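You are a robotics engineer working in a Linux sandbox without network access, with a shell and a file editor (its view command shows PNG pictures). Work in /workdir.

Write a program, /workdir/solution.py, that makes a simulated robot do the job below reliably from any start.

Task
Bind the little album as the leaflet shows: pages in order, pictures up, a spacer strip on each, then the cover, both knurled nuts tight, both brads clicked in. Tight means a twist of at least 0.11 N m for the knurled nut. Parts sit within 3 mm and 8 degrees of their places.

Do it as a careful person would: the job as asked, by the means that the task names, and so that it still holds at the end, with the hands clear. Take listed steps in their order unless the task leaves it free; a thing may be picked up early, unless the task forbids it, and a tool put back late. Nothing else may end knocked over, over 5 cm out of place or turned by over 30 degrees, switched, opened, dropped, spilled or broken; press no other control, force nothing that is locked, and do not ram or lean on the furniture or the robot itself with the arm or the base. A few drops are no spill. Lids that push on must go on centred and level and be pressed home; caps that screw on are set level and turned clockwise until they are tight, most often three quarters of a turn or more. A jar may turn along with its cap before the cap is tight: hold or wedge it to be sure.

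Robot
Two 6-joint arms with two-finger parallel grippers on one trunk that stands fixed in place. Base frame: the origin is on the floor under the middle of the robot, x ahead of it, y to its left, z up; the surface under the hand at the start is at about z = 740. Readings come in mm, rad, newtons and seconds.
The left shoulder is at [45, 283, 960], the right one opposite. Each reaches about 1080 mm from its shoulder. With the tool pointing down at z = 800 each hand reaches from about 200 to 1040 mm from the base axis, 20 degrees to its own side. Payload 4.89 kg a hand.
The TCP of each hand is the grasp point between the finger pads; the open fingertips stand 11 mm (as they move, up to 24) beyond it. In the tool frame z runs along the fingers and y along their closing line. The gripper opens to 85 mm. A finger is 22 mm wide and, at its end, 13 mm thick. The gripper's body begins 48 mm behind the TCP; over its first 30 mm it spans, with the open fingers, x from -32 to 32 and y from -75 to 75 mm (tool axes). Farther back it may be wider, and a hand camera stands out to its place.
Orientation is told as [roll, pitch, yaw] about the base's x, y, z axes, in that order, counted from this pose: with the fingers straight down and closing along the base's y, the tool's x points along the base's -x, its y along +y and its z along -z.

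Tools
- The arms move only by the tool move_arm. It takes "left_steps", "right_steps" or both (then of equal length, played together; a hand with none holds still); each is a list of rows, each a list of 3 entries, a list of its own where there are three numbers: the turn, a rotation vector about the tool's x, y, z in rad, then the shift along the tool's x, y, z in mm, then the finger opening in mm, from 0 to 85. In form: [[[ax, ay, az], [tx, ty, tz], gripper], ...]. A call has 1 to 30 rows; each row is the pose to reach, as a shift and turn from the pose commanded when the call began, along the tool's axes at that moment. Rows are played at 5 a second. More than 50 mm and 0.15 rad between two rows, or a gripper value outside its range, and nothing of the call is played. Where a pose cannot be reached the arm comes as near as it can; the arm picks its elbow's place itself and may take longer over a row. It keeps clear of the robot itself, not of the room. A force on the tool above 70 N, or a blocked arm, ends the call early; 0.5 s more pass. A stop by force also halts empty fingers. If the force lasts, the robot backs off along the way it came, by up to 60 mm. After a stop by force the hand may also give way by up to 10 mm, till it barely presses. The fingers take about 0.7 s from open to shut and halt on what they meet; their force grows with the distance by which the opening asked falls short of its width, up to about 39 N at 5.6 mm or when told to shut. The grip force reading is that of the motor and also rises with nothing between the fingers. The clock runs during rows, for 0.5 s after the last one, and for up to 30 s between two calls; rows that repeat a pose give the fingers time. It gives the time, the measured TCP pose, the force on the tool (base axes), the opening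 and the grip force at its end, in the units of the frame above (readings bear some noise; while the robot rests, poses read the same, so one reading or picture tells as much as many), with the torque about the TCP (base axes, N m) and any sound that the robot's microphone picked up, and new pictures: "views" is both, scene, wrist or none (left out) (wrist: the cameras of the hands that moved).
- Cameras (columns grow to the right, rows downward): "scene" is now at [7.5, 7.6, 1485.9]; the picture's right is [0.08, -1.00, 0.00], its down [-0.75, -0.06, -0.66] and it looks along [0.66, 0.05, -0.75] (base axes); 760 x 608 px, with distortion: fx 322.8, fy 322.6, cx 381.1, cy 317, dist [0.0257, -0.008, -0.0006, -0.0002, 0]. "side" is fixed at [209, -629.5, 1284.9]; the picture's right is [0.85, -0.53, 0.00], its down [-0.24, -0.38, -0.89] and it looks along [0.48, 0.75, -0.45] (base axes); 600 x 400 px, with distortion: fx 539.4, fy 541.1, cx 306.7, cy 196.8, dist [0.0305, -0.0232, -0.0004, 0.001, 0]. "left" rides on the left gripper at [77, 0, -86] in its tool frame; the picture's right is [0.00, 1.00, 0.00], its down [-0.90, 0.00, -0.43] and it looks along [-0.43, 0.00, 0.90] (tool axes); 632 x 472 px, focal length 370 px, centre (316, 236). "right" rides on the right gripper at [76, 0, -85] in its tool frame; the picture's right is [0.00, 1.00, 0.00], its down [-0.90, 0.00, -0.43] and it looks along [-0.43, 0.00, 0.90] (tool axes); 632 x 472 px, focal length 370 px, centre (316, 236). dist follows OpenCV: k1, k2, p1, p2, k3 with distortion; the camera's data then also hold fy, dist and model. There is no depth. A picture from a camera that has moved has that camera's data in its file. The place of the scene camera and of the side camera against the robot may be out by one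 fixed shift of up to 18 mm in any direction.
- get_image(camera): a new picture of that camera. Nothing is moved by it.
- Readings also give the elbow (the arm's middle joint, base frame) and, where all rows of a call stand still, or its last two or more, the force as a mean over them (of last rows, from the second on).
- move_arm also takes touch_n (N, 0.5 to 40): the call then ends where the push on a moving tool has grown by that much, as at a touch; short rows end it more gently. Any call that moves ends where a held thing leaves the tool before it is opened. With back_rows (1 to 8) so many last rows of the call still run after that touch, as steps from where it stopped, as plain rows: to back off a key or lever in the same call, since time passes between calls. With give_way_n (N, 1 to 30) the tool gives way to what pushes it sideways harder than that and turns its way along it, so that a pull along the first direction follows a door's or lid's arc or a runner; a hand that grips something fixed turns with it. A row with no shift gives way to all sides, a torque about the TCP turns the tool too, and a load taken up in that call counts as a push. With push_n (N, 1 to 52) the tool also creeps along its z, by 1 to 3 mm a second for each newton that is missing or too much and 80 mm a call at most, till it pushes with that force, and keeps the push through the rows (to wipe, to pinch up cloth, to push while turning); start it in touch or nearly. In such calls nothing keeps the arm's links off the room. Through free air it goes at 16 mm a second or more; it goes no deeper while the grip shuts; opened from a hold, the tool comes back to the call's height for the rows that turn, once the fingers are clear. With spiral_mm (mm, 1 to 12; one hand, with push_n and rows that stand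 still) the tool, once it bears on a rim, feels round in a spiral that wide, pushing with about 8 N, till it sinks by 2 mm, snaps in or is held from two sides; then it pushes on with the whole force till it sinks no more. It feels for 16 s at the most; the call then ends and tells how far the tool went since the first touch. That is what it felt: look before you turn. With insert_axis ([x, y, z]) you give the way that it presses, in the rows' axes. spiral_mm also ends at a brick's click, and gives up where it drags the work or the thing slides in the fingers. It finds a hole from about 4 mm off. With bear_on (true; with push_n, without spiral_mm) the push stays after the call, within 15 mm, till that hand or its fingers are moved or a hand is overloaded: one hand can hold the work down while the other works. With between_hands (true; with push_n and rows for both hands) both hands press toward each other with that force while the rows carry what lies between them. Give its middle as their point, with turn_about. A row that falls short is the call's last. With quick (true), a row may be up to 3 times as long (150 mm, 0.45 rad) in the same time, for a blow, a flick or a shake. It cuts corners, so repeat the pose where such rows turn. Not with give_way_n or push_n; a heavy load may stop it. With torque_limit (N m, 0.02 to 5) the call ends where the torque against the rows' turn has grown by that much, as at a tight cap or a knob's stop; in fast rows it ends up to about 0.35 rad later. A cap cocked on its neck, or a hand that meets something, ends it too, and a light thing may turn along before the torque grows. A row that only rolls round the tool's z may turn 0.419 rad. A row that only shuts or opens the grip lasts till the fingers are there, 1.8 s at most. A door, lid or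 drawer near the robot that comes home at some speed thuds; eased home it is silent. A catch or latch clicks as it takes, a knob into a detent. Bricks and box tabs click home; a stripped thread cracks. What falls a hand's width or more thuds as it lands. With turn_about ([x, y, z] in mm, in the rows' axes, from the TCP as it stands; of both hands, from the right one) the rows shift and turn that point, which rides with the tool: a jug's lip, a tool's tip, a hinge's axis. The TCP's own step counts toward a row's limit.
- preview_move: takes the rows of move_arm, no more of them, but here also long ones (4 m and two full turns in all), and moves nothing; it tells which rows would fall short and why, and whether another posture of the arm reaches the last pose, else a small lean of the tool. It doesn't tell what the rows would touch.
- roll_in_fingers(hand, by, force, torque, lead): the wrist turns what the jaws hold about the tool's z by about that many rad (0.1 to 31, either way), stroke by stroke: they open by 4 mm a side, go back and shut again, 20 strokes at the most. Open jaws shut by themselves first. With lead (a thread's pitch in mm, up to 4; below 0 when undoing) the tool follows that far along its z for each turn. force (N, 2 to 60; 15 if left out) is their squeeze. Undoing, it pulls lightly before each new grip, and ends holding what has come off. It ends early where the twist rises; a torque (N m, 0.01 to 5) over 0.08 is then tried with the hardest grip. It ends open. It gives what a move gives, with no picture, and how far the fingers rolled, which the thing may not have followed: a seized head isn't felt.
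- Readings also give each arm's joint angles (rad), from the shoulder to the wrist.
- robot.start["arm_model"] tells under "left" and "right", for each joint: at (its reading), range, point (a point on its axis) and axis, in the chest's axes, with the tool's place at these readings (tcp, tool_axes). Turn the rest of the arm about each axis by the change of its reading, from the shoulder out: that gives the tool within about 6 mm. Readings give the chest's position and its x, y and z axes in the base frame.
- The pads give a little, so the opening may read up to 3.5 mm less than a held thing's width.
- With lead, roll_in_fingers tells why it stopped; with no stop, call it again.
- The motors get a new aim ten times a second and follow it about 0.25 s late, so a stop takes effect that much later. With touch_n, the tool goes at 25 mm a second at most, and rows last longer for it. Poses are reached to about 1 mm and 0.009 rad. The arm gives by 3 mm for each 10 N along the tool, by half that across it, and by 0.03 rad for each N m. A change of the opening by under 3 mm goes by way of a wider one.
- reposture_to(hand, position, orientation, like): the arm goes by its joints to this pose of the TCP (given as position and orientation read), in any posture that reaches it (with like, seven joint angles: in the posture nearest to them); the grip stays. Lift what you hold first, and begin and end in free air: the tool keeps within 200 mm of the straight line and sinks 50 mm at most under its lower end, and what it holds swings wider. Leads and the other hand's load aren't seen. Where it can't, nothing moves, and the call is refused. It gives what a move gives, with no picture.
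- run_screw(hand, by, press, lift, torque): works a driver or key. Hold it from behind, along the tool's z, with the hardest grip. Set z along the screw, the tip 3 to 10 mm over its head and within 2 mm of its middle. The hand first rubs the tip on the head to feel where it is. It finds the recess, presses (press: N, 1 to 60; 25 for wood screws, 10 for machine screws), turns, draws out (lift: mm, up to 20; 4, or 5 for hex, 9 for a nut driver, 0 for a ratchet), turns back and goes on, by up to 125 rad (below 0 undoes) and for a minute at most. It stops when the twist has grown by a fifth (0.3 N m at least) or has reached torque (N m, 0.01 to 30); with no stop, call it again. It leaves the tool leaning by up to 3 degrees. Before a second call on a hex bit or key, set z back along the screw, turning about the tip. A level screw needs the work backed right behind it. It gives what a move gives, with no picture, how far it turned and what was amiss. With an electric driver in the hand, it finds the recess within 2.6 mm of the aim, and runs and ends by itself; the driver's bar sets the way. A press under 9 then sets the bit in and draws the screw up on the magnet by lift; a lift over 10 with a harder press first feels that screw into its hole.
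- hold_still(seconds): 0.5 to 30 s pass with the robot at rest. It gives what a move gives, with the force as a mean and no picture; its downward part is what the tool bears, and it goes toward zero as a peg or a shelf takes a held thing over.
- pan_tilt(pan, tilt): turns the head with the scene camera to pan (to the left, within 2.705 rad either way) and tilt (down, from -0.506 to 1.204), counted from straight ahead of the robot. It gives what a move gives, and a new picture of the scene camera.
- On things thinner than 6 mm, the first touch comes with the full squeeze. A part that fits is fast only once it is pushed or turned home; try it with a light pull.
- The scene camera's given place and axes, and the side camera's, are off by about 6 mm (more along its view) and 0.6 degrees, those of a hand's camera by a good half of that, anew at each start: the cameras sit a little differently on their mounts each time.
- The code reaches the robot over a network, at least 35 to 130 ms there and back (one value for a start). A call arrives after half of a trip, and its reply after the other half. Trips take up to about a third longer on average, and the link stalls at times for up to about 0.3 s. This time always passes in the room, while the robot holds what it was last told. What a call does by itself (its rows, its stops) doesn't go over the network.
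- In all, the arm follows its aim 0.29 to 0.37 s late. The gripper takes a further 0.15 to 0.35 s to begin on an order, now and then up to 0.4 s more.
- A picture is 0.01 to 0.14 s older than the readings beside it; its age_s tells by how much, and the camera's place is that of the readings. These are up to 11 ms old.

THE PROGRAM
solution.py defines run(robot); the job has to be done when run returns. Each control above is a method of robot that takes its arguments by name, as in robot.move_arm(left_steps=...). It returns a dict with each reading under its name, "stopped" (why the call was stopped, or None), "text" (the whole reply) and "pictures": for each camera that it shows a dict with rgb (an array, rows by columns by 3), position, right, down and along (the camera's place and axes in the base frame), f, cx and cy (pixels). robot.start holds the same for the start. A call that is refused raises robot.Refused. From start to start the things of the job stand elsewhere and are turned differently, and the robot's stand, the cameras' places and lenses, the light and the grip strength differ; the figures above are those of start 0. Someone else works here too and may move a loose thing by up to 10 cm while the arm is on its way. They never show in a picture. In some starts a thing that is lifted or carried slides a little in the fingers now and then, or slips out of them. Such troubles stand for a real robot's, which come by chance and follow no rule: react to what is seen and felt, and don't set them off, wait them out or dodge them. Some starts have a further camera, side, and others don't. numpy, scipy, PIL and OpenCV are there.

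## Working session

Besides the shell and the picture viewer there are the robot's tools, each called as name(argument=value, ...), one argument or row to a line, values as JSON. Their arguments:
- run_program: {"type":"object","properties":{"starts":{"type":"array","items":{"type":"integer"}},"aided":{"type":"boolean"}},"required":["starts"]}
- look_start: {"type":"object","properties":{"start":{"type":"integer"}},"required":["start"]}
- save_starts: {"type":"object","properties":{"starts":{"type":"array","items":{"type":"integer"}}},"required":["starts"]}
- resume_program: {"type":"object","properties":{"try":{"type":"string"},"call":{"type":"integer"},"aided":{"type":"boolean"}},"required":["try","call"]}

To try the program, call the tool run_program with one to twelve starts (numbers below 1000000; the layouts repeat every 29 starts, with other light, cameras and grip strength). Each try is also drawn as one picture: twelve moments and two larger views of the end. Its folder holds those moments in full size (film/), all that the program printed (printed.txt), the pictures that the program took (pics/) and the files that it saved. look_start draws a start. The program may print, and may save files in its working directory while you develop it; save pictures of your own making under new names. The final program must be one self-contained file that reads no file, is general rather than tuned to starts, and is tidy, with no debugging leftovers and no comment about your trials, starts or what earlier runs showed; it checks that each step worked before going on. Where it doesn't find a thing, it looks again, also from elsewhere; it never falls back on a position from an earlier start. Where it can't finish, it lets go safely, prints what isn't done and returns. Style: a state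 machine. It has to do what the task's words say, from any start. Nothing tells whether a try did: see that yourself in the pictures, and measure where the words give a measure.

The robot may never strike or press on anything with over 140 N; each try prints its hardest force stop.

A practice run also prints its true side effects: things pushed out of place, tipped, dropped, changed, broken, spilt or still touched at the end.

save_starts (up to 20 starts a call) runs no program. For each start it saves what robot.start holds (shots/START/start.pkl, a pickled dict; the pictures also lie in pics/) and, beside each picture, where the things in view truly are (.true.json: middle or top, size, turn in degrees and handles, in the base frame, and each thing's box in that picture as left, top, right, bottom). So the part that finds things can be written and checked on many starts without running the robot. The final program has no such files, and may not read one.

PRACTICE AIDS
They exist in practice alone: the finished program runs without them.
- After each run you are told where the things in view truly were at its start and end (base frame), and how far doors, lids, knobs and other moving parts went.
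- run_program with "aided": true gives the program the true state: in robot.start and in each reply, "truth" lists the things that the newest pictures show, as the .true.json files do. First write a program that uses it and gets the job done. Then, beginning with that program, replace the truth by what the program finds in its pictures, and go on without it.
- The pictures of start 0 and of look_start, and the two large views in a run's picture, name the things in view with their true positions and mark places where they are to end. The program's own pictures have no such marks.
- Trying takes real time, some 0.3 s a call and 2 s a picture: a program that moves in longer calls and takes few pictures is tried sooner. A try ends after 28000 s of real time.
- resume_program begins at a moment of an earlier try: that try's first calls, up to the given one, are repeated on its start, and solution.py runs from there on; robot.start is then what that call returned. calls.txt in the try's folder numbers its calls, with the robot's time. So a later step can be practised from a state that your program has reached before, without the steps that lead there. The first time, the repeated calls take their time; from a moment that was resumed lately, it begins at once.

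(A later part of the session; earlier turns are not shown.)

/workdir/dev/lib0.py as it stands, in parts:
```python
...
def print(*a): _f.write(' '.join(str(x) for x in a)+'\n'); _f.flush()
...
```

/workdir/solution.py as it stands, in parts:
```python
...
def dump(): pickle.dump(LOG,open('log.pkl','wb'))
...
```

View /workdir/tmp/m.png

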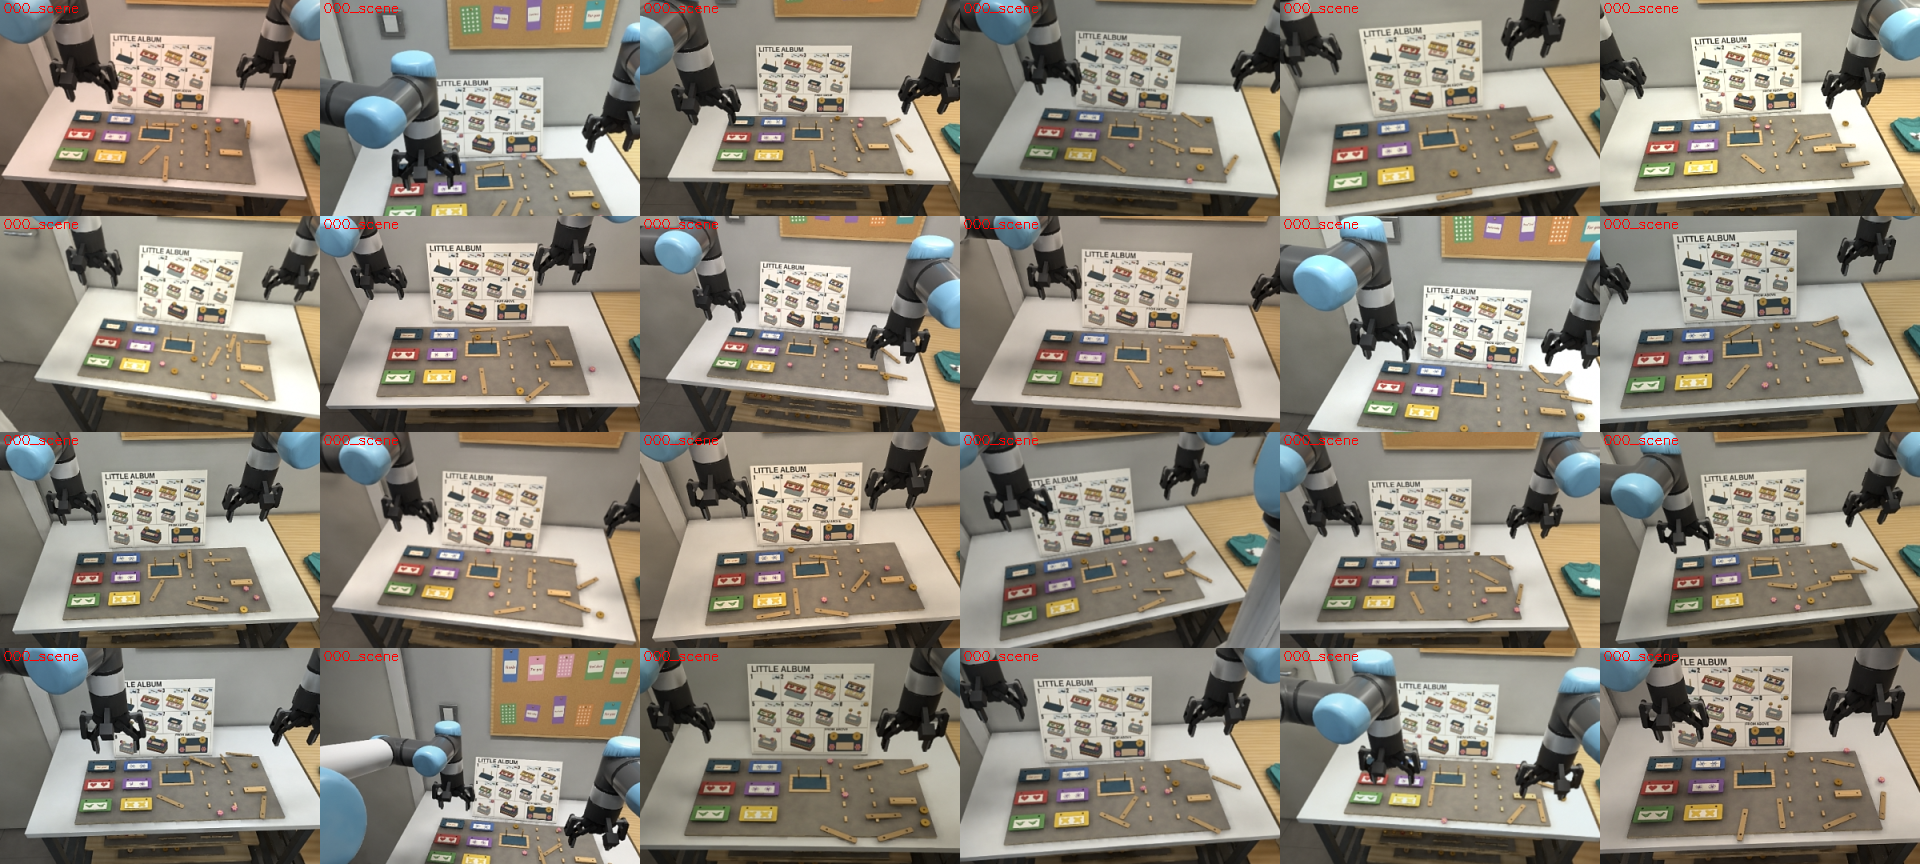

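```bash
cd /workdir; grep -ho "stopped in row [0-9]* ([a-z]* hand): [^']*" runs/*/log.txt runs/*/printed.txt | sed 's/stopped in row [0-9]* ([a-z]* hand): //' | sort | uniq -c | sort -rn | cut -c1-260 | head -20
cat > tmp/r.py <<'EOF'
import pickle,numpy as np,math
np.set_printoptions(suppress=True,precision=3,linewidth=200)
def joints(side,p,R):
    s=1 if side=='left' else -1
    z=R[:,2]*[1,-s,1]; w=(p-[60,420*s,960])*[1,-s,1]-242*z
    r=math.hypot(w[0],w[1]); q1=math.atan2(w[1],w[0])-math.asin(133.3/r)
    n=np.array([-math.sin(q1),math.cos(q1),0]); e=np.cross(z,n); e/=np.linalg.norm(e)
    d=np.linalg.norm(w-133.3*n-99.7*e)
    return q1,d,math.acos(min(1,(d*d-425**2-392.2**2)/(2*425*392.2)))
for f in ('runs/006_start4/log.pkl','runs/006_start0/log.pkl'):
    for e in pickle.load(open(f,'rb')):
        print(e['side'],e['p'],np.array(joints(e['side'],e['p'],e['R'])),e.get('q'))
EOF
python tmp/r.py; python -c "
import pickle
s=pickle.load(open('/workdir/shots/5/start.pkl','rb'))
for k,v in s['pictures'].items(): print(k,{a:b for a,b in v.items() if a!='rgb'})
"
```

```text
     15 the force on the tool changed by as muc 
     11 the force on the tool changed by as much 
     10 it sank and bears again, or is held from two sides; the commanded pose is now the measured one
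      9 the force on the tool changed by as much as was asked; the commanded pose now lies on the row
      7 it sank and bears again, or is held from two sides; the commanded pose is now the measured one [
      4 the force on the tool changed by as mu 
      2 the held thing left the tool; the comma 
      1 the torque grew by the amount asked; the commanded pose is now the measured one
left [ 584.1  105.2 1039.5] [  0.287 659.237   1.266] [0.286, 0.426, 0.0, 1.267, 1.403, 1.487, 0.272]
left [654.9 -25.6 877.7] [  0.406 747.403   0.833] [0.405, 0.932, 0.0, 0.836, 1.36, 1.401, 0.374]
left [588.5 -25.  877.7] [  0.524 580.769   1.562] [0.524, 0.567, 0.0, 1.564, 2.213, 1.621, 0.525]
left [622.7   6.5 878.2] [  0.295 545.28    1.682] [0.293, 0.545, 0.0, 1.682, 2.358, 1.152, 1.894]
left [623.6 -59.3 877.7] [  0.552 665.163   1.241] [0.55, 0.73, 0.0, 1.241, 1.916, 1.655, 2.122]
left [624.5 -23.4 882.3] [  0.415 634.641   1.364] [0.414, 0.656, 0.0, 1.363, 1.95, 1.384, 1.21]
left [635.1 -55.  878.1] [  0.591 753.66    0.795] [0.59, 0.958, 0.0, 0.796, 1.386, 1.819, -0.56]
left [615.3  -4.5 880.5] [  0.462 608.701   1.462] [0.461, 0.604, 0.0, 1.464, 2.07, 1.573, -0.738]
right [ 582.8 -395.5 1039.8] [ -0.184 591.725   1.524] [-0.185, 0.234, 0.0, 1.524, 1.464, 1.627, -0.176]
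right [ 583.4 -135.  1039.9] [  0.244 647.17    1.315] [0.244, 0.391, 0.0, 1.316, 1.415, 1.501, 0.232]
right [654.1 -25.3 878.4] [  0.348 720.36    0.984] [0.347, 0.852, 0.0, 0.984, 1.419, 1.424, 0.312]
right [588.6 -25.  878.3] [  0.454 547.805   1.674] [0.452, 0.501, 0.0, 1.674, 2.265, 1.611, 0.447]
right [623.3   7.4 877.9] [  0.583 685.765   1.151] [0.581, 0.782, 0.0, 1.152, 1.677, 1.936, -0.942]
right [623.3 -58.5 876.7] [  0.334 564.373   1.619] [0.333, 0.527, 0.0, 1.62, 2.18, 1.473, -1.239]
right [624.7 -23.5 882.4] [  0.442 652.319   1.294] [0.442, 0.675, 0.0, 1.295, 1.784, 1.641, -0.356]
right [634.  -55.  877.8] [  0.213 574.303   1.585] [0.211, 0.565, 0.0, 1.585, 2.072, 1.134, 1.393]
right [614.7  -4.6 880.8] [  0.449 602.631   1.485] [0.447, 0.592, 0.0, 1.485, 2.077, 1.569, 1.644]
left [ 682.   305.7 1039.5] [ -0.028 684.723   1.156] [-0.03, 0.499, 0.0, 1.155, 1.358, 1.578, -0.03]
left [754.8 175.3 878.6] [  0.138 756.123   0.779] [0.138, 0.958, 0.0, 0.778, 1.297, 1.515, 0.122]
left [690.4 173.4 877.1] [  0.181 561.892   1.627] [0.18, 0.532, 0.0, 1.628, 2.257, 1.588, 0.178]
left [722.1 207.1 878.4] [ -0.036 574.178   1.585] [-0.037, 0.574, 0.0, 1.585, 2.145, 1.131, 1.531]
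left [722.2 140.4 877.4] [  0.245 637.494   1.353] [0.244, 0.67, 0.0, 1.356, 2.0, 1.665, 1.819]
left [724.7 177.5 882.1] [  0.104 641.007   1.339] [0.103, 0.661, 0.0, 1.342, 1.876, 1.41, 0.899]
left [735.3 144.4 878.5] [  0.314 717.482   0.999] [0.312, 0.859, 0.0, 1.002, 1.567, 1.908, -0.833]
left [715.6 195.3 882.1] [  0.137 603.893   1.48 ] [0.136, 0.592, 0.0, 1.482, 2.07, 1.571, -1.066]
right [ 682.3 -195.3 1041. ] [  0.129 708.813   1.043] [0.129, 0.571, 0.0, 1.042, 1.316, 1.534, 0.122]
right [ 685.4   63.7 1041.1] [  0.449 815.156   0.142] [0.449, 1.075, 0.0, 0.141, 0.944, 1.443, 0.431]
right [ 688.4   69.1 1031.5] [  0.453 817.547   0.   ] [0.452, 1.147, 0.0, 0.019, 0.892, 1.44, 0.435]
right [ 622.    70.7 1021.7] [  0.58  655.186   1.282] [0.578, 0.522, 0.0, 1.285, 2.005, 1.696, 0.565]
right [ 655.1  102.5 1026.1] [  0.676 794.884   0.469] [0.675, 0.955, 0.0, 0.471, 1.236, 1.988, -0.822]
right [ 655.    36.8 1024.4] [  0.467 663.463   1.248] [0.466, 0.529, 0.0, 1.25, 1.944, 1.543, -1.108]
right [ 656.1   72.2 1030.3] [  0.553 754.902   0.787] [0.552, 0.759, 0.0, 0.787, 1.47, 1.684, -0.234]
right [ 665.8   40.1 1027.9] [  0.347 662.385   1.253] [0.347, 0.539, 0.0, 1.253, 1.909, 1.176, 1.541]
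right [ 646.7   90.5 1027.7] [  0.565 705.867   1.057] [0.565, 0.632, 0.0, 1.059, 1.812, 1.639, 1.763]
scene {'position': array([   8.8,   -7. , 1487.7]), 'right': array([-0.0729, -0.9973,  0.    ]), 'down': array([-0.7374,  0.0539, -0.6733]), 'along': array([ 0.6716, -0.0491, -0.7393]), 'f': 339.4, 'cx': 381.1, 'cy': 317.0, 'fy': 339.2, 'dist': array([ 0.0257, -0.008 , -0.0006, -0.0002,  0.    ]), 'model': 'radial', 'age_s': 0.043}
right {'position': array([ 491.3, -270.1, 1118.2]), 'right': array([-7.e-04,  1.e+00,  3.e-04]), 'down': array([9.025e-01, 4.000e-04, 4.307e-01]), 'along': array([ 4.307e-01,  6.000e-04, -9.025e-01]), 'f': 370.0, 'cx': 316.0, 'cy': 236.0, 'age_s': 0.041}
left {'position': array([ 530.7,  313.4, 1145. ]), 'right': array([-7.e-04,  1.e+00, -1.e-04]), 'down': array([9.023e-01, 8.000e-04, 4.310e-01]), 'along': array([ 4.310e-01,  2.000e-04, -9.023e-01]), 'f': 370.0, 'cx': 316.0, 'cy': 236.0, 'age_s': 0.045}
side {'position': array([ 197.4,  665.8, 1261.6]), 'right': array([-0.8018, -0.5976,  0.    ]), 'down': array([-0.2847,  0.3819, -0.8793]), 'along': array([ 0.5255, -0.705 , -0.4763]), 'f': 498.2, 'cx': 306.7, 'cy': 196.8, 'fy': 499.8, 'dist': array([ 0.0305, -0.0232, -0.0004,  0.001 ,  0.    ]), 'model': 'radial', 'age_s': 0.016}
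```

```bash
mkdir -p /workdir/src && cd /workdir && cat > src/p1_geometry.py <<'EOF'
import enum
import itertools
import math
from dataclasses import dataclass, field

import cv2
import numpy as np
from scipy.optimize import least_squares, minimize
from scipy.spatial.transform import Rotation

# ---------------------------------------------------------------------------
# Geometry: poses are 4 x 4 matrices, lengths are mm, angles are rad.
# ---------------------------------------------------------------------------

UP = np.array([0.0, 0.0, 1.0])
DOWN_AXES = np.diag([-1.0, 1.0, -1.0])
inv = np.linalg.inv
norm = np.linalg.norm


def pose(position=(0, 0, 0), axes=np.eye(3)):
    result = np.eye(4)
    result[:3, :3], result[:3, 3] = axes, position
    return result


def turn(vector):
    return cv2.Rodrigues(np.array(vector, float))[0]


def turn_vector(axes):
    return Rotation.from_matrix(axes[:3, :3]).as_rotvec()


def spin(angle):
    return turn([0, 0, angle])


def nudge(six):
    """A small motion: a shift in mm, then a turn in hundredths of a radian."""
    return pose(six[:3], turn(np.asarray(six[3:6]) / 100))


def shifted(frame, shift):
    return pose(frame[:3, 3] + shift, frame[:3, :3])


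def at_height(frame, z):
    return shifted(frame, UP * (z - frame[2, 3]))


def apply(frame, points):
    return np.asarray(points, float) @ frame[:3, :3].T + frame[:3, 3]


def unit(vector):
    return np.asarray(vector, float) / max(norm(vector), 1e-9)


def wrap(angle, period=2 * math.pi):
    return (angle + period / 2) % period - period / 2


def tilt(frame):
    return math.acos(np.clip(frame[2, 2], -1, 1))


def swing(start, end):
    """The shortest turn, as a vector, that takes one direction to another."""
    axis = np.cross(start, end)
    return unit(axis) * math.atan2(norm(axis), np.dot(start, end))


def heading(frame):
    """How far a frame is turned about its z once that is swung upright."""
    level = turn(swing(frame[:3, 2], UP)) @ frame[:3, :3]
    return math.atan2(level[1, 0], level[0, 0])


def hand_axes(yaw, lean_x=0.0, lean_y=0.0):
    return turn([lean_x, lean_y, 0]) @ spin(yaw) @ DOWN_AXES


def hand_angles(frame):
    """The inverse of hand_axes."""
    axes = frame[:3, :3] @ DOWN_AXES
    return np.array([heading(axes), *swing(UP, axes[:, 2])[:2]])


def corners(xs, ys, zs):
    return np.array(list(itertools.product(xs, ys, zs)), float)


EOF
cat > src/p3_arm.py <<'EOF'
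# ---------------------------------------------------------------------------
# The arms
# ---------------------------------------------------------------------------

class Arm:
    """One arm: its readings, its reach, and moves given as poses in the base frame."""

    SIDE_OFFSET, WRIST_OFFSET, WRIST_TO_TCP = 133.3, 99.7, 242.0
    LONGEST, WRIST_RANGE = 806.0, 3.0

    def __init__(self, robot, side):
        self.robot, self.side = robot, side
        self.sign = 1 if side == "left" else -1
        start = robot.start
        self.shoulder = np.add(start["chest position"], start["arm_model"][side]["point"][0])
        self.read(start)
        self.aim = self.tcp.copy()
        self.opening = min(self.width, 85.0)
        self.lens = apply(inv(self.tcp), start["pictures"][side]["position"])
        self.mount = np.eye(4)

    def read(self, reply):
        self.reply = reply
        angles = Rotation.from_euler("xyz", reply[self.side + "_orientation"])
        self.tcp = pose(reply[self.side + "_position"], angles.as_matrix() @ DOWN_AXES)
        self.width = reply[self.side + "_grip_width"]
        self.grip_force = reply[self.side + "_grip_force"]
        self.force = np.array(reply[self.side + "_wrist_force"])
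        self.torque = np.array(reply[self.side + "_wrist_torque"])

    def free_yaw(self, frame):
        """The tool's yaw at this place with the last joint in the middle of its range."""
        wrist = frame[:3, 3] - self.WRIST_TO_TCP * frame[:3, 2] - self.shoulder
        offset = math.asin(self.SIDE_OFFSET / max(norm(wrist[:2]), 200))
        return math.atan2(wrist[1], wrist[0]) + self.sign * offset

    def reaches(self, frame, spare=0.0):
        yaw = self.free_yaw(frame)
        across = np.array([-math.sin(yaw), math.cos(yaw), 0])
        wrist = (frame[:3, 3] - self.WRIST_TO_TCP * frame[:3, 2] + self.sign * self.SIDE_OFFSET * across
                 - self.WRIST_OFFSET * unit(np.cross(frame[:3, 2], across)))
        twist = wrap(hand_angles(frame)[0] - yaw)
        return 250 < norm(wrist - self.shoulder) < self.LONGEST - spare and abs(twist) < self.WRIST_RANGE - 0.45

    def path(self, start, end, step):
        """Poses from start to end; the yaw goes the way that keeps the last joint in range."""
        ends = []
        for frame in (start, end):
            angles, middle = hand_angles(frame), self.free_yaw(frame)
            angles[0] = middle + wrap(angles[0] - middle)
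            ends.append(np.r_[frame[:3, 3], angles])
        change = ends[1] - ends[0]
        only_rolls = norm(change[:3]) < 0.01 and norm(np.r_[ends[0][4:], ends[1][4:]]) < 1e-4
        turns = abs(change[3]) / 0.4 if only_rolls else (abs(change[3]) + 0.5 * norm(change[4:])) / 0.14
        count = math.ceil(max(norm(change[:3]) / step, turns, norm(change[3:]) / (0.4 if only_rolls else 0.135), 1))
        between = [ends[0] + change * k / count for k in range(1, count + 1)]
        return [pose(b[:3], hand_axes(*b[3:])) for b in between]

    def play(self, frames, **options):
        """One call of move_arm, through these poses."""
        steps = [inv(self.aim) @ frame for frame in frames]
        rows = [[turn_vector(s).tolist(), s[:3, 3].tolist(), float(self.opening)] for s in steps]
        self.read(self.robot.move_arm(**{self.side + "_steps": rows}, **options))
        stopped = self.reply["stopped"] or ""
        if "lies on the row" in stopped:
            way = unit(frames[-1][:3, 3] - self.aim[:3, 3])
            self.aim = shifted(self.aim, way * np.dot(self.tcp[:3, 3] - self.aim[:3, 3], way))
        elif stopped or "push_n" in options:
            self.aim = self.tcp.copy()
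        else:
            self.aim = frames[-1]
        if norm(self.force) < 3:
            lag = np.clip(self.aim[:3, 3] - self.tcp[:3, 3], -0.7, 0.7)
            twist = np.clip(turn_vector(self.aim[:3, :3] @ self.tcp[:3, :3].T), -0.004, 0.004)
            self.aim = pose(self.tcp[:3, 3] + lag, turn(twist) @ self.tcp[:3, :3])
        return stopped

    def move(self, *frames, opening=None, step=45.0, rest=0, views=None, **options):
        """Moves through the poses, pausing at each corner. Returns why it stopped, if it did."""
        if opening is not None:
            self.opening = opening
        rows, last = [], self.aim
        for frame in frames:
            rows += rows[-1:] + self.path(last, frame, step)
            last = frame
        rows += [last] * (rest or not rows)
        while len(rows) > 30:
            stopped = self.play(rows[:26], **options)
            if stopped:
                return stopped
            rows = rows[26:]
        return self.play(rows, **options, **({"views": views} if views else {}))

    def settle(self, frame, within=0.55, tries=2):
        """Takes out what is left between the measured pose and the wanted one."""
        for _ in range(tries):
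            miss = frame[:3, 3] - self.tcp[:3, 3]
            twist = turn_vector(frame[:3, :3] @ self.tcp[:3, :3].T)
            if norm(miss[:2]) < within and abs(miss[2]) < within + 0.2 and norm(twist) < 0.008:
                break
            self.move(pose(self.aim[:3, 3] + 0.8 * miss, turn(0.5 * twist) @ self.aim[:3, :3]), rest=1)

    def viewpoint(self, target, distance, yaw, aside=0.0, lean=(0.0, 0.0)):
        """A pose in reach from which the camera sees the target ahead of the fingers."""
        outward = unit((target - self.shoulder)[:2])
        in_tool = self.lens + distance * np.array([-0.22, 0, 0.975]) + [0, aside, 0]
        for extra in np.arange(0, 0.85, 0.05):
            axes = hand_axes(yaw, lean[0] + extra * outward[1], lean[1] - extra * outward[0])
            frame = pose(target - axes @ in_tool, axes)
            if self.reaches(frame):
                return frame
        return None


EOF
cat > src/dev_record.py <<'EOF'


# ---- development only: record the calls
import pickle, builtins, time as _time, traceback
_logf = open('log.txt', 'w')
def print(*a):
    _logf.write(' '.join(str(x) for x in a) + '\n'); _logf.flush()
np.set_printoptions(suppress=True, linewidth=200, precision=2)
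class Recorder:
    def __init__(s, robot):
        s._r = robot; s.start = robot.start; s.Refused = robot.Refused; s.calls = []; s.tag = ''
        s.calls.append(('start', {}, s._pack(robot.start), ''))
    def _pack(s, r):
        r = dict(r)
        r['pictures'] = {k: {**v, 'rgb': cv2.imencode('.png', v['rgb'])[1]} for k, v in (r.get('pictures') or {}).items()}
        return r
    def __getattr__(s, name):
        f = getattr(s._r, name)
        def call(**kw):
            r = f(**kw); s.calls.append((name, kw, s._pack(r), s.tag))
            side = 'left' if 'left_steps' in kw else 'right'
            if name == 'move_arm':
                rows = kw[side + '_steps']
                print('   #%d t%.0f %s n%d g%.0f' % (len(s.calls) - 1, r['time_s'], side[0], len(rows), rows[-1][2]), {k: v for k, v in kw.items() if 'steps' not in k} or '',
                      r[side + '_position'], r[side + '_orientation'], 'w', r[side + '_grip_width'], r[side + '_grip_force'], 'F', r[side + '_wrist_force'], 'Tz', r[side + '_wrist_torque'][2],
                      [l[:110] for l in r['text'].split('\n') if not l.startswith(('left', 'right', 'chest', 'head', 'time', 'truth'))] or '')
            return r
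        return call
_run = run
def run(robot):
    rec = Recorder(robot); t = _time.process_time()
    try:
        _run(rec)
    except Exception:
        print(traceback.format_exc()); builtins.print(traceback.format_exc()[-600:])
    finally:
        print('cpu', _time.process_time() - t)
        pickle.dump(rec.calls, open('calls.pkl', 'wb'))
EOF
cat > dev/e9.py <<'EOF'
def run(robot):
    known={}
    def note(r):
        for t in r.get('truth') or []: known[(t['name'],tuple(t['centre']))]=t
    note(robot.start)
    arms={s:Arm(robot,s) for s in('left','right')}; L,R=arms['left'],arms['right']
    p=[t for t in known.values() if t['name']=='purple page'][0]
    B=np.array(p['centre'])+[32,-152,-12.]
    def look(A,tag,*a,via=False,**k):
        f=A.viewpoint(*a,**k)
        if f is None: print('no view',tag); return
        robot.tag=tag
        z=max(f[2,3],A.aim[2,3],865)
        way=[f]
        if via or min(f[2,3],A.aim[2,3])<860:
            way=[at_height(A.aim,max(A.aim[2,3],865)),at_height(f,max(f[2,3],865)),f] if via else [f]
            way=[w for i,w in enumerate(way) if i==len(way)-1 or norm(w-(A.aim if i==0 else f))>1]
        A.move(*way,opening=28,rest=1,views='wrist'); note(A.reply); robot.tag=''
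    def park(A): A.move(at_height(A.aim,max(A.aim[2,3],900)),pose([480,A.sign*480,980],hand_axes(0)))
    park(L)
    for A in (R,L):
        s=A.sign
        look(A,'cal',B,300,0)
        look(A,'cal',B,215,-s*1.3)
        look(A,'cal',B,215,0,lean=(-s*0.4,0))
        look(A,'cal',B,215,s*1.3,lean=(0,-0.1))
        look(A,'cal',B,230,0,lean=(0,0.22))
        if A is R:
            for x,y in ((-130,-60),(-130,-310),(70,-310),(70,-60)): look(A,'survey',B+[x,y,0],330,0)
            things=sorted([t for t in known.values() if t['name'] in('spacer strip','knurled nut','daisy brad')],key=lambda t:t['centre'][1])
            for t in things:
                c=np.array(t['centre'],float); yaw=wrap(math.radians(t['yaw']),math.pi) if 'strip' in t['name'] else 0
                d=210 if 'strip' in t['name'] else 175
                tag=repr((t['name'],t['centre'],t['yaw'],t['tilt']))
                near=abs(c[1]-B[1])<130 and abs(c[0]-B[0])<130
                if near: d=215
                look(A,'pair '+tag,c,d,yaw,aside=-55,via=True); look(A,'pair '+tag,c,d,yaw,aside=55)
                f=pose(c+[0,0,50],hand_axes(yaw))
                if A.reaches(f) and c[0]-B[0]<100 and not (abs(c[1]-B[1])<80 and abs(c[0]-B[0]-20)<50):
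                    robot.tag='pre '+tag; A.move(f,rest=1,views='wrist'); robot.tag=''
        else:
            for x,y in ((-130,230),(70,230)): look(A,'survey',B+[x,y,0],330,0)
            for nm in ('front cover','yellow page'):
                t=[t for t in known.values() if t['name']==nm][0]; c=np.array(t['centre'],float); tag=repr((t['name'],t['centre'],t['yaw'],t['tilt']))
                look(A,'pair '+tag,c,215,-math.pi/2,aside=-55); look(A,'pair '+tag,c,215,-math.pi/2,aside=55)
        if A is R: park(A)
EOF
cat src/p1_geometry.py src/p3_arm.py dev/e9.py src/dev_record.py > solution.py
```

```text
(no output)
```

run_program(
  starts=[1,4,15,18],
  aided=true,
)

```text
start 1: the program ran to its end; ended at 109 s after 47 calls; force stops 0; side effects: none; picture: runs/013_start1/film.png
truly, at the start (base frame, mm): red page middle [801.0, 200.0, 761.0], turned -90.0 degrees; spacer strip middle [694.0, -96.0, 751.0], turned -32.0 degrees; yellow page middle [698.0, 57.0, 761.0], turned -90.0 degrees; spacer strip middle [654.0, -306.0, 751.0], turned 107.0 degrees; blue page middle [904.0, 57.0, 761.0], turned -90.0 degrees; spacer strip middle [699.0, -157.0, 751.0], turned 154.0 degrees; green page middle [698.0, 200.0, 761.0], turned -90.0 degrees; spacer strip middle [924.0, -90.0, 751.0], turned -75.0 degrees; purple page middle [801.0, 57.0, 761.0], turned -90.0 degrees; spacer strip middle [909.0, -300.0, 759.0], turned 31.0 degrees; front cover middle [904.0, 200.0, 761.0], turned -90.0 degrees; knurled nut middle [700.0, -412.0, 755.0], turned -145.0 degrees; knurled nut middle [913.0, -440.0, 755.0], turned -21.0 degrees; daisy brad middle [979.0, -226.0, 752.0], turned -87.0 degrees; daisy brad middle [645.0, -409.0, 757.0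], turned -8.0 degrees; album project board middle [793.0, -95.0, 750.0], turned -90.0 degrees
truly, at the end (base frame, mm): red page middle [801.0, 200.0, 761.0], turned -90.0 degrees; spacer strip middle [694.0, -96.0, 751.0], turned -32.0 degrees; yellow page middle [698.0, 57.0, 761.0], turned -90.0 degrees; spacer strip middle [654.0, -306.0, 751.0], turned 107.0 degrees; blue page middle [904.0, 57.0, 761.0], turned -90.0 degrees; spacer strip middle [699.0, -157.0, 751.0], turned 154.0 degrees; green page middle [698.0, 200.0, 761.0], turned -90.0 degrees; spacer strip middle [924.0, -90.0, 751.0], turned -75.0 degrees; purple page middle [801.0, 57.0, 761.0], turned -90.0 degrees; spacer strip middle [909.0, -300.0, 759.0], turned 31.0 degrees; front cover middle [904.0, 200.0, 761.0], turned -90.0 degrees; knurled nut middle [700.0, -412.0, 755.0], turned -145.0 degrees; knurled nut middle [866.0, -362.0, 755.0], turned -32.0 degrees; daisy brad middle [979.0, -226.0, 752.0], turned -87.0 degrees; daisy brad middle [645.0, -409.0, 757.0], turned -8.0 degrees; album project board middle [793.0, -95.0, 750.0], turned -90.0 degrees

start 4: the program ran to its end; ended at 117 s after 48 calls; force stops 0; side effects: none; picture: runs/013_start4/film.png
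truly, at the start (base frame, mm): red page middle [601.0, 200.0, 761.0], turned -90.0 degrees; spacer strip middle [531.0, -465.0, 749.0], turned -40.0 degrees; yellow page middle [498.0, 57.0, 761.0], turned -90.0 degrees; spacer strip middle [414.0, -112.0, 742.0], turned 93.0 degrees; blue page middle [704.0, 57.0, 761.0], turned -90.0 degrees; spacer strip middle [685.0, -485.0, 748.0], turned -80.0 degrees; green page middle [498.0, 200.0, 761.0], turned -90.0 degrees; spacer strip middle [614.0, -398.0, 751.0], turned -76.0 degrees; purple page middle [601.0, 57.0, 761.0], turned -90.0 degrees; spacer strip middle [723.0, -197.0, 760.0], turned -107.0 degrees; front cover middle [704.0, 200.0, 761.0], turned -90.0 degrees; knurled nut middle [577.0, -171.0, 755.0], turned 60.0 degrees; knurled nut middle [480.0, -121.0, 755.0], turned -17.0 degrees; daisy brad middle [757.0, -357.0, 757.0], turned -149.0 degrees; daisy brad middle [453.0, -428.0, 757.0], turned 136.0 degrees; back cover middle [633.0, -95.0, 778.0], turned -90.0 degrees
truly, at the end (base frame, mm): red page middle [601.0, 200.0, 761.0], turned -90.0 degrees; spacer strip middle [531.0, -465.0, 749.0], turned -40.0 degrees; yellow page middle [498.0, 57.0, 761.0], turned -90.0 degrees; spacer strip middle [414.0, -112.0, 742.0], turned 93.0 degrees; blue page middle [704.0, 57.0, 761.0], turned -90.0 degrees; spacer strip middle [685.0, -485.0, 748.0], turned -80.0 degrees; green page middle [498.0, 200.0, 761.0], turned -90.0 degrees; spacer strip middle [614.0, -398.0, 751.0], turned -76.0 degrees; purple page middle [601.0, 57.0, 761.0], turned -90.0 degrees; spacer strip middle [723.0, -197.0, 760.0], turned -107.0 degrees; front cover middle [704.0, 200.0, 761.0], turned -90.0 degrees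; knurled nut middle [577.0, -171.0, 755.0], turned 60.0 degrees; knurled nut middle [480.0, -121.0, 755.0], turned -17.0 degrees; daisy brad middle [757.0, -357.0, 757.0], turned -149.0 degrees; daisy brad middle [453.0, -428.0, 757.0], turned 136.0 degrees; album project board middle [593.0, -95.0, 750.0], turned -90.0 degrees

start 15: the program ran to its end; ended at 118 s after 48 calls; force stops 0; side effects: none; picture: runs/013_start15/film.png
truly, at the start (base frame, mm): red page middle [601.0, 200.0, 761.0], turned -90.0 degrees; spacer strip middle [631.0, -476.0, 748.0], turned 123.0 degrees; yellow page middle [498.0, 57.0, 761.0], turned -90.0 degrees; spacer strip middle [530.0, -478.0, 748.0], turned 44.0 degrees; blue page middle [704.0, 57.0, 761.0], turned -90.0 degrees; spacer strip middle [496.0, -293.0, 757.0], turned -102.0 degrees; green page middle [498.0, 200.0, 761.0], turned -90.0 degrees; spacer strip middle [439.0, -252.0, 751.0], turned -77.0 degrees; purple page middle [601.0, 57.0, 761.0], turned -90.0 degrees; spacer strip middle [544.0, -110.0, 751.0], turned 89.0 degrees; front cover middle [704.0, 200.0, 761.0], turned -90.0 degrees; knurled nut middle [703.0, -47.0, 755.0], turned -41.0 degrees; knurled nut middle [775.0, -385.0, 746.0], turned 103.0 degrees; daisy brad middle [702.0, -333.0, 757.0], turned 177.0 degrees; daisy brad middle [650.0, -204.0, 766.0], turned -121.0 degrees; back cover middle [633.0, -95.0, 778.0], turned -90.0 degrees
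truly, at the end (base frame, mm): red page middle [601.0, 200.0, 761.0], turned -90.0 degrees; spacer strip middle [631.0, -476.0, 748.0], turned 123.0 degrees; yellow page middle [498.0, 57.0, 761.0], turned -90.0 degrees; spacer strip middle [530.0, -478.0, 748.0], turned 44.0 degrees; blue page middle [704.0, 57.0, 761.0], turned -90.0 degrees; spacer strip middle [496.0, -293.0, 757.0], turned -102.0 degrees; green page middle [498.0, 200.0, 761.0], turned -90.0 degrees; spacer strip middle [439.0, -252.0, 751.0], turned -77.0 degrees; purple page middle [601.0, 57.0, 761.0], turned -90.0 degrees; spacer strip middle [544.0, -110.0, 751.0], turned 89.0 degrees; front cover middle [704.0, 200.0, 761.0], turned -90.0 degrees; knurled nut middle [703.0, -47.0, 755.0], turned -41.0 degrees; knurled nut middle [775.0, -385.0, 746.0], turned 103.0 degrees; daisy brad middle [702.0, -333.0, 757.0], turned 177.0 degrees; daisy brad middle [650.0, -204.0, 766.0], turned -121.0 degrees; album project board middle [593.0, -95.0, 750.0], turned -90.0 degrees

start 18: the program ran to its end; ended at 115 s after 48 calls; force stops 0; side effects: none; picture: runs/013_start18/film.png
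truly, at the start (base frame, mm): red page middle [751.0, 200.0, 761.0], turned -90.0 degrees; spacer strip middle [663.0, -64.0, 751.0], turned 57.0 degrees; yellow page middle [648.0, 57.0, 761.0], turned -90.0 degrees; spacer strip middle [625.0, -391.0, 751.0], turned 160.0 degrees; blue page middle [854.0, 57.0, 761.0], turned -90.0 degrees; spacer strip middle [923.0, -374.0, 747.0], turned -107.0 degrees; green page middle [648.0, 200.0, 761.0], turned -90.0 degrees; spacer strip middle [866.0, -206.0, 760.0], turned 65.0 degrees; purple page middle [751.0, 57.0, 761.0], turned -90.0 degrees; spacer strip middle [862.0, -306.0, 756.0], turned -168.0 degrees; front cover middle [854.0, 200.0, 761.0], turned -90.0 degrees; knurled nut middle [863.0, -142.0, 755.0], turned 129.0 degrees; knurled nut middle [839.0, -417.0, 755.0], turned -105.0 degrees; daisy brad middle [596.0, -232.0, 757.0], turned 65.0 degrees; daisy brad middle [615.0, -285.0, 757.0], turned 19.0 degrees; album project board middle [743.0, -95.0, 750.0], turned -90.0 degrees
truly, at the end (base frame, mm): red page middle [751.0, 200.0, 761.0], turned -90.0 degrees; spacer strip middle [663.0, -64.0, 751.0], turned 57.0 degrees; yellow page middle [648.0, 57.0, 761.0], turned -90.0 degrees; spacer strip middle [625.0, -391.0, 751.0], turned 160.0 degrees; blue page middle [854.0, 57.0, 761.0], turned -90.0 degrees; spacer strip middle [923.0, -374.0, 747.0], turned -107.0 degrees; green page middle [648.0, 200.0, 761.0], turned -90.0 degrees; spacer strip middle [866.0, -206.0, 760.0], turned 65.0 degrees; purple page middle [751.0, 57.0, 761.0], turned -90.0 degrees; spacer strip middle [862.0, -306.0, 756.0], turned -168.0 degrees; front cover middle [854.0, 200.0, 761.0], turned -90.0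 degrees; knurled nut middle [863.0, -142.0, 755.0], turned 129.0 degrees; knurled nut middle [839.0, -417.0, 755.0], turned -105.0 degrees; daisy brad middle [596.0, -232.0, 757.0], turned 65.0 degrees; daisy brad middle [615.0, -285.0, 757.0], turned 19.0 degrees; album project board middle [743.0, -95.0, 750.0], turned -90.0 degrees
```

```bash
cd /workdir; ls -d --full-time runs/013*/calls.pkl runs/013*/solution.py -l | cut -c30-; tail -5 runs/013_start1/log.txt | cut -c1-200; grep -c . runs/013*/log.txt; grep -h "no view\|short\|stopped" runs/013*/log.txt | cut -c1-250
```

```text
0523 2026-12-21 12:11:11.454797253 +0000 runs/013_start1/calls.pkl
2574 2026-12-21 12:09:11.789942720 +0000 runs/013_start1/solution.py
9414 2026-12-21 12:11:18.734797686 +0000 runs/013_start15/calls.pkl
2574 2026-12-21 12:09:10.844858836 +0000 runs/013_start15/solution.py
1948 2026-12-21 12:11:18.234797657 +0000 runs/013_start18/calls.pkl
2574 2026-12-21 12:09:12.447985942 +0000 runs/013_start18/solution.py
7986 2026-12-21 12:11:17.026797585 +0000 runs/013_start4/calls.pkl
2574 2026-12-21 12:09:10.732816827 +0000 runs/013_start4/solution.py
   #44 t104 l n13 g28 {'views': 'wrist'} [947.2, 174.0, 890.0] [0.094, -0.026, -1.574] w 27.4 0.0 F [0.3, 0.0, -0.7] Tz 0.01 
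   #45 t106 l n4 g28 {'views': 'wrist'} [848.6, 170.5, 883.8] [0.002, -0.004, -1.573] w 27.4 0.0 F [0.7, -0.5, 0.2] Tz -0.02 
   #46 t107 l n5 g28 {'views': 'wrist'} [750.6, 28.2, 883.8] [0.002, -0.004, -1.573] w 27.4 0.1 F [-0.2, -0.2, -0.7] Tz -0.01 
   #47 t109 l n4 g28 {'views': 'wrist'} [642.3, 28.9, 882.3] [0.002, -0.004, -1.573] w 27.4 0.0 F [-0.9, 0.1, 0.7] Tz -0.02 
cpu 1.7915089339999999
runs/013_start1/log.txt:48
runs/013_start15/log.txt:49
runs/013_start18/log.txt:49
runs/013_start4/log.txt:49
```

```bash
cd /workdir; cat > dev/rec.py <<'EOF'
import pickle,cv2,numpy as np
def load(run):
    calls=pickle.load(open(run+'/calls.pkl','rb'))
    for n,kw,r,tag in calls:
        for v in r['pictures'].values(): v['rgb']=cv2.imdecode(v['rgb'],1)
    return calls
def montage(ims,cols,out='tmp/m.png',sc=1.):
    ims=[cv2.resize(i,None,fx=sc,fy=sc,interpolation=cv2.INTER_CUBIC if sc>1 else cv2.INTER_AREA) if sc!=1 else i for i in ims]
    h=max(i.shape[0] for i in ims);w=max(i.shape[1] for i in ims); n=(len(ims)+cols-1)//cols
    M=np.zeros((n*h,cols*w,3),np.uint8)
    for k,i in enumerate(ims): M[k//cols*h:k//cols*h+i.shape[0],k%cols*w:k%cols*w+i.shape[1]]=i
    cv2.imwrite(out,M[:,:,::-1])
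def label(im,t):
    im=np.ascontiguousarray(im); cv2.putText(im,t,(3,14),0,0.5,(255,0,0),1); return im
if __name__=='__main__':
    import sys
    # rec.py run cols scale crop|- [call numbers]
    C=load(sys.argv[1]); crop=None if sys.argv[4]=='-' else [int(x) for x in sys.argv[4].split(',')]
    idx=[]
    for a in sys.argv[5:]:
        idx+=list(range(int(a.split('-')[0]),int(a.split('-')[-1])+1))
    ims=[]; sc=float(sys.argv[3])
    for i in idx or range(1,len(C)):
        if i>=len(C): break
        for k,v in C[i][2]['pictures'].items():
            im=v['rgb']
            if crop: im=im[crop[1]:crop[3],crop[0]:crop[2]]
            im=cv2.resize(im,None,fx=sc,fy=sc,interpolation=cv2.INTER_CUBIC if sc>1 else cv2.INTER_AREA)
            ims.append(label(im,f'{i} {k[0]} {C[i][3][:40]}'))
    montage(ims,int(sys.argv[2]))
EOF
python dev/rec.py runs/013_start1 6 0.5 -
```

```text
(no output)
```

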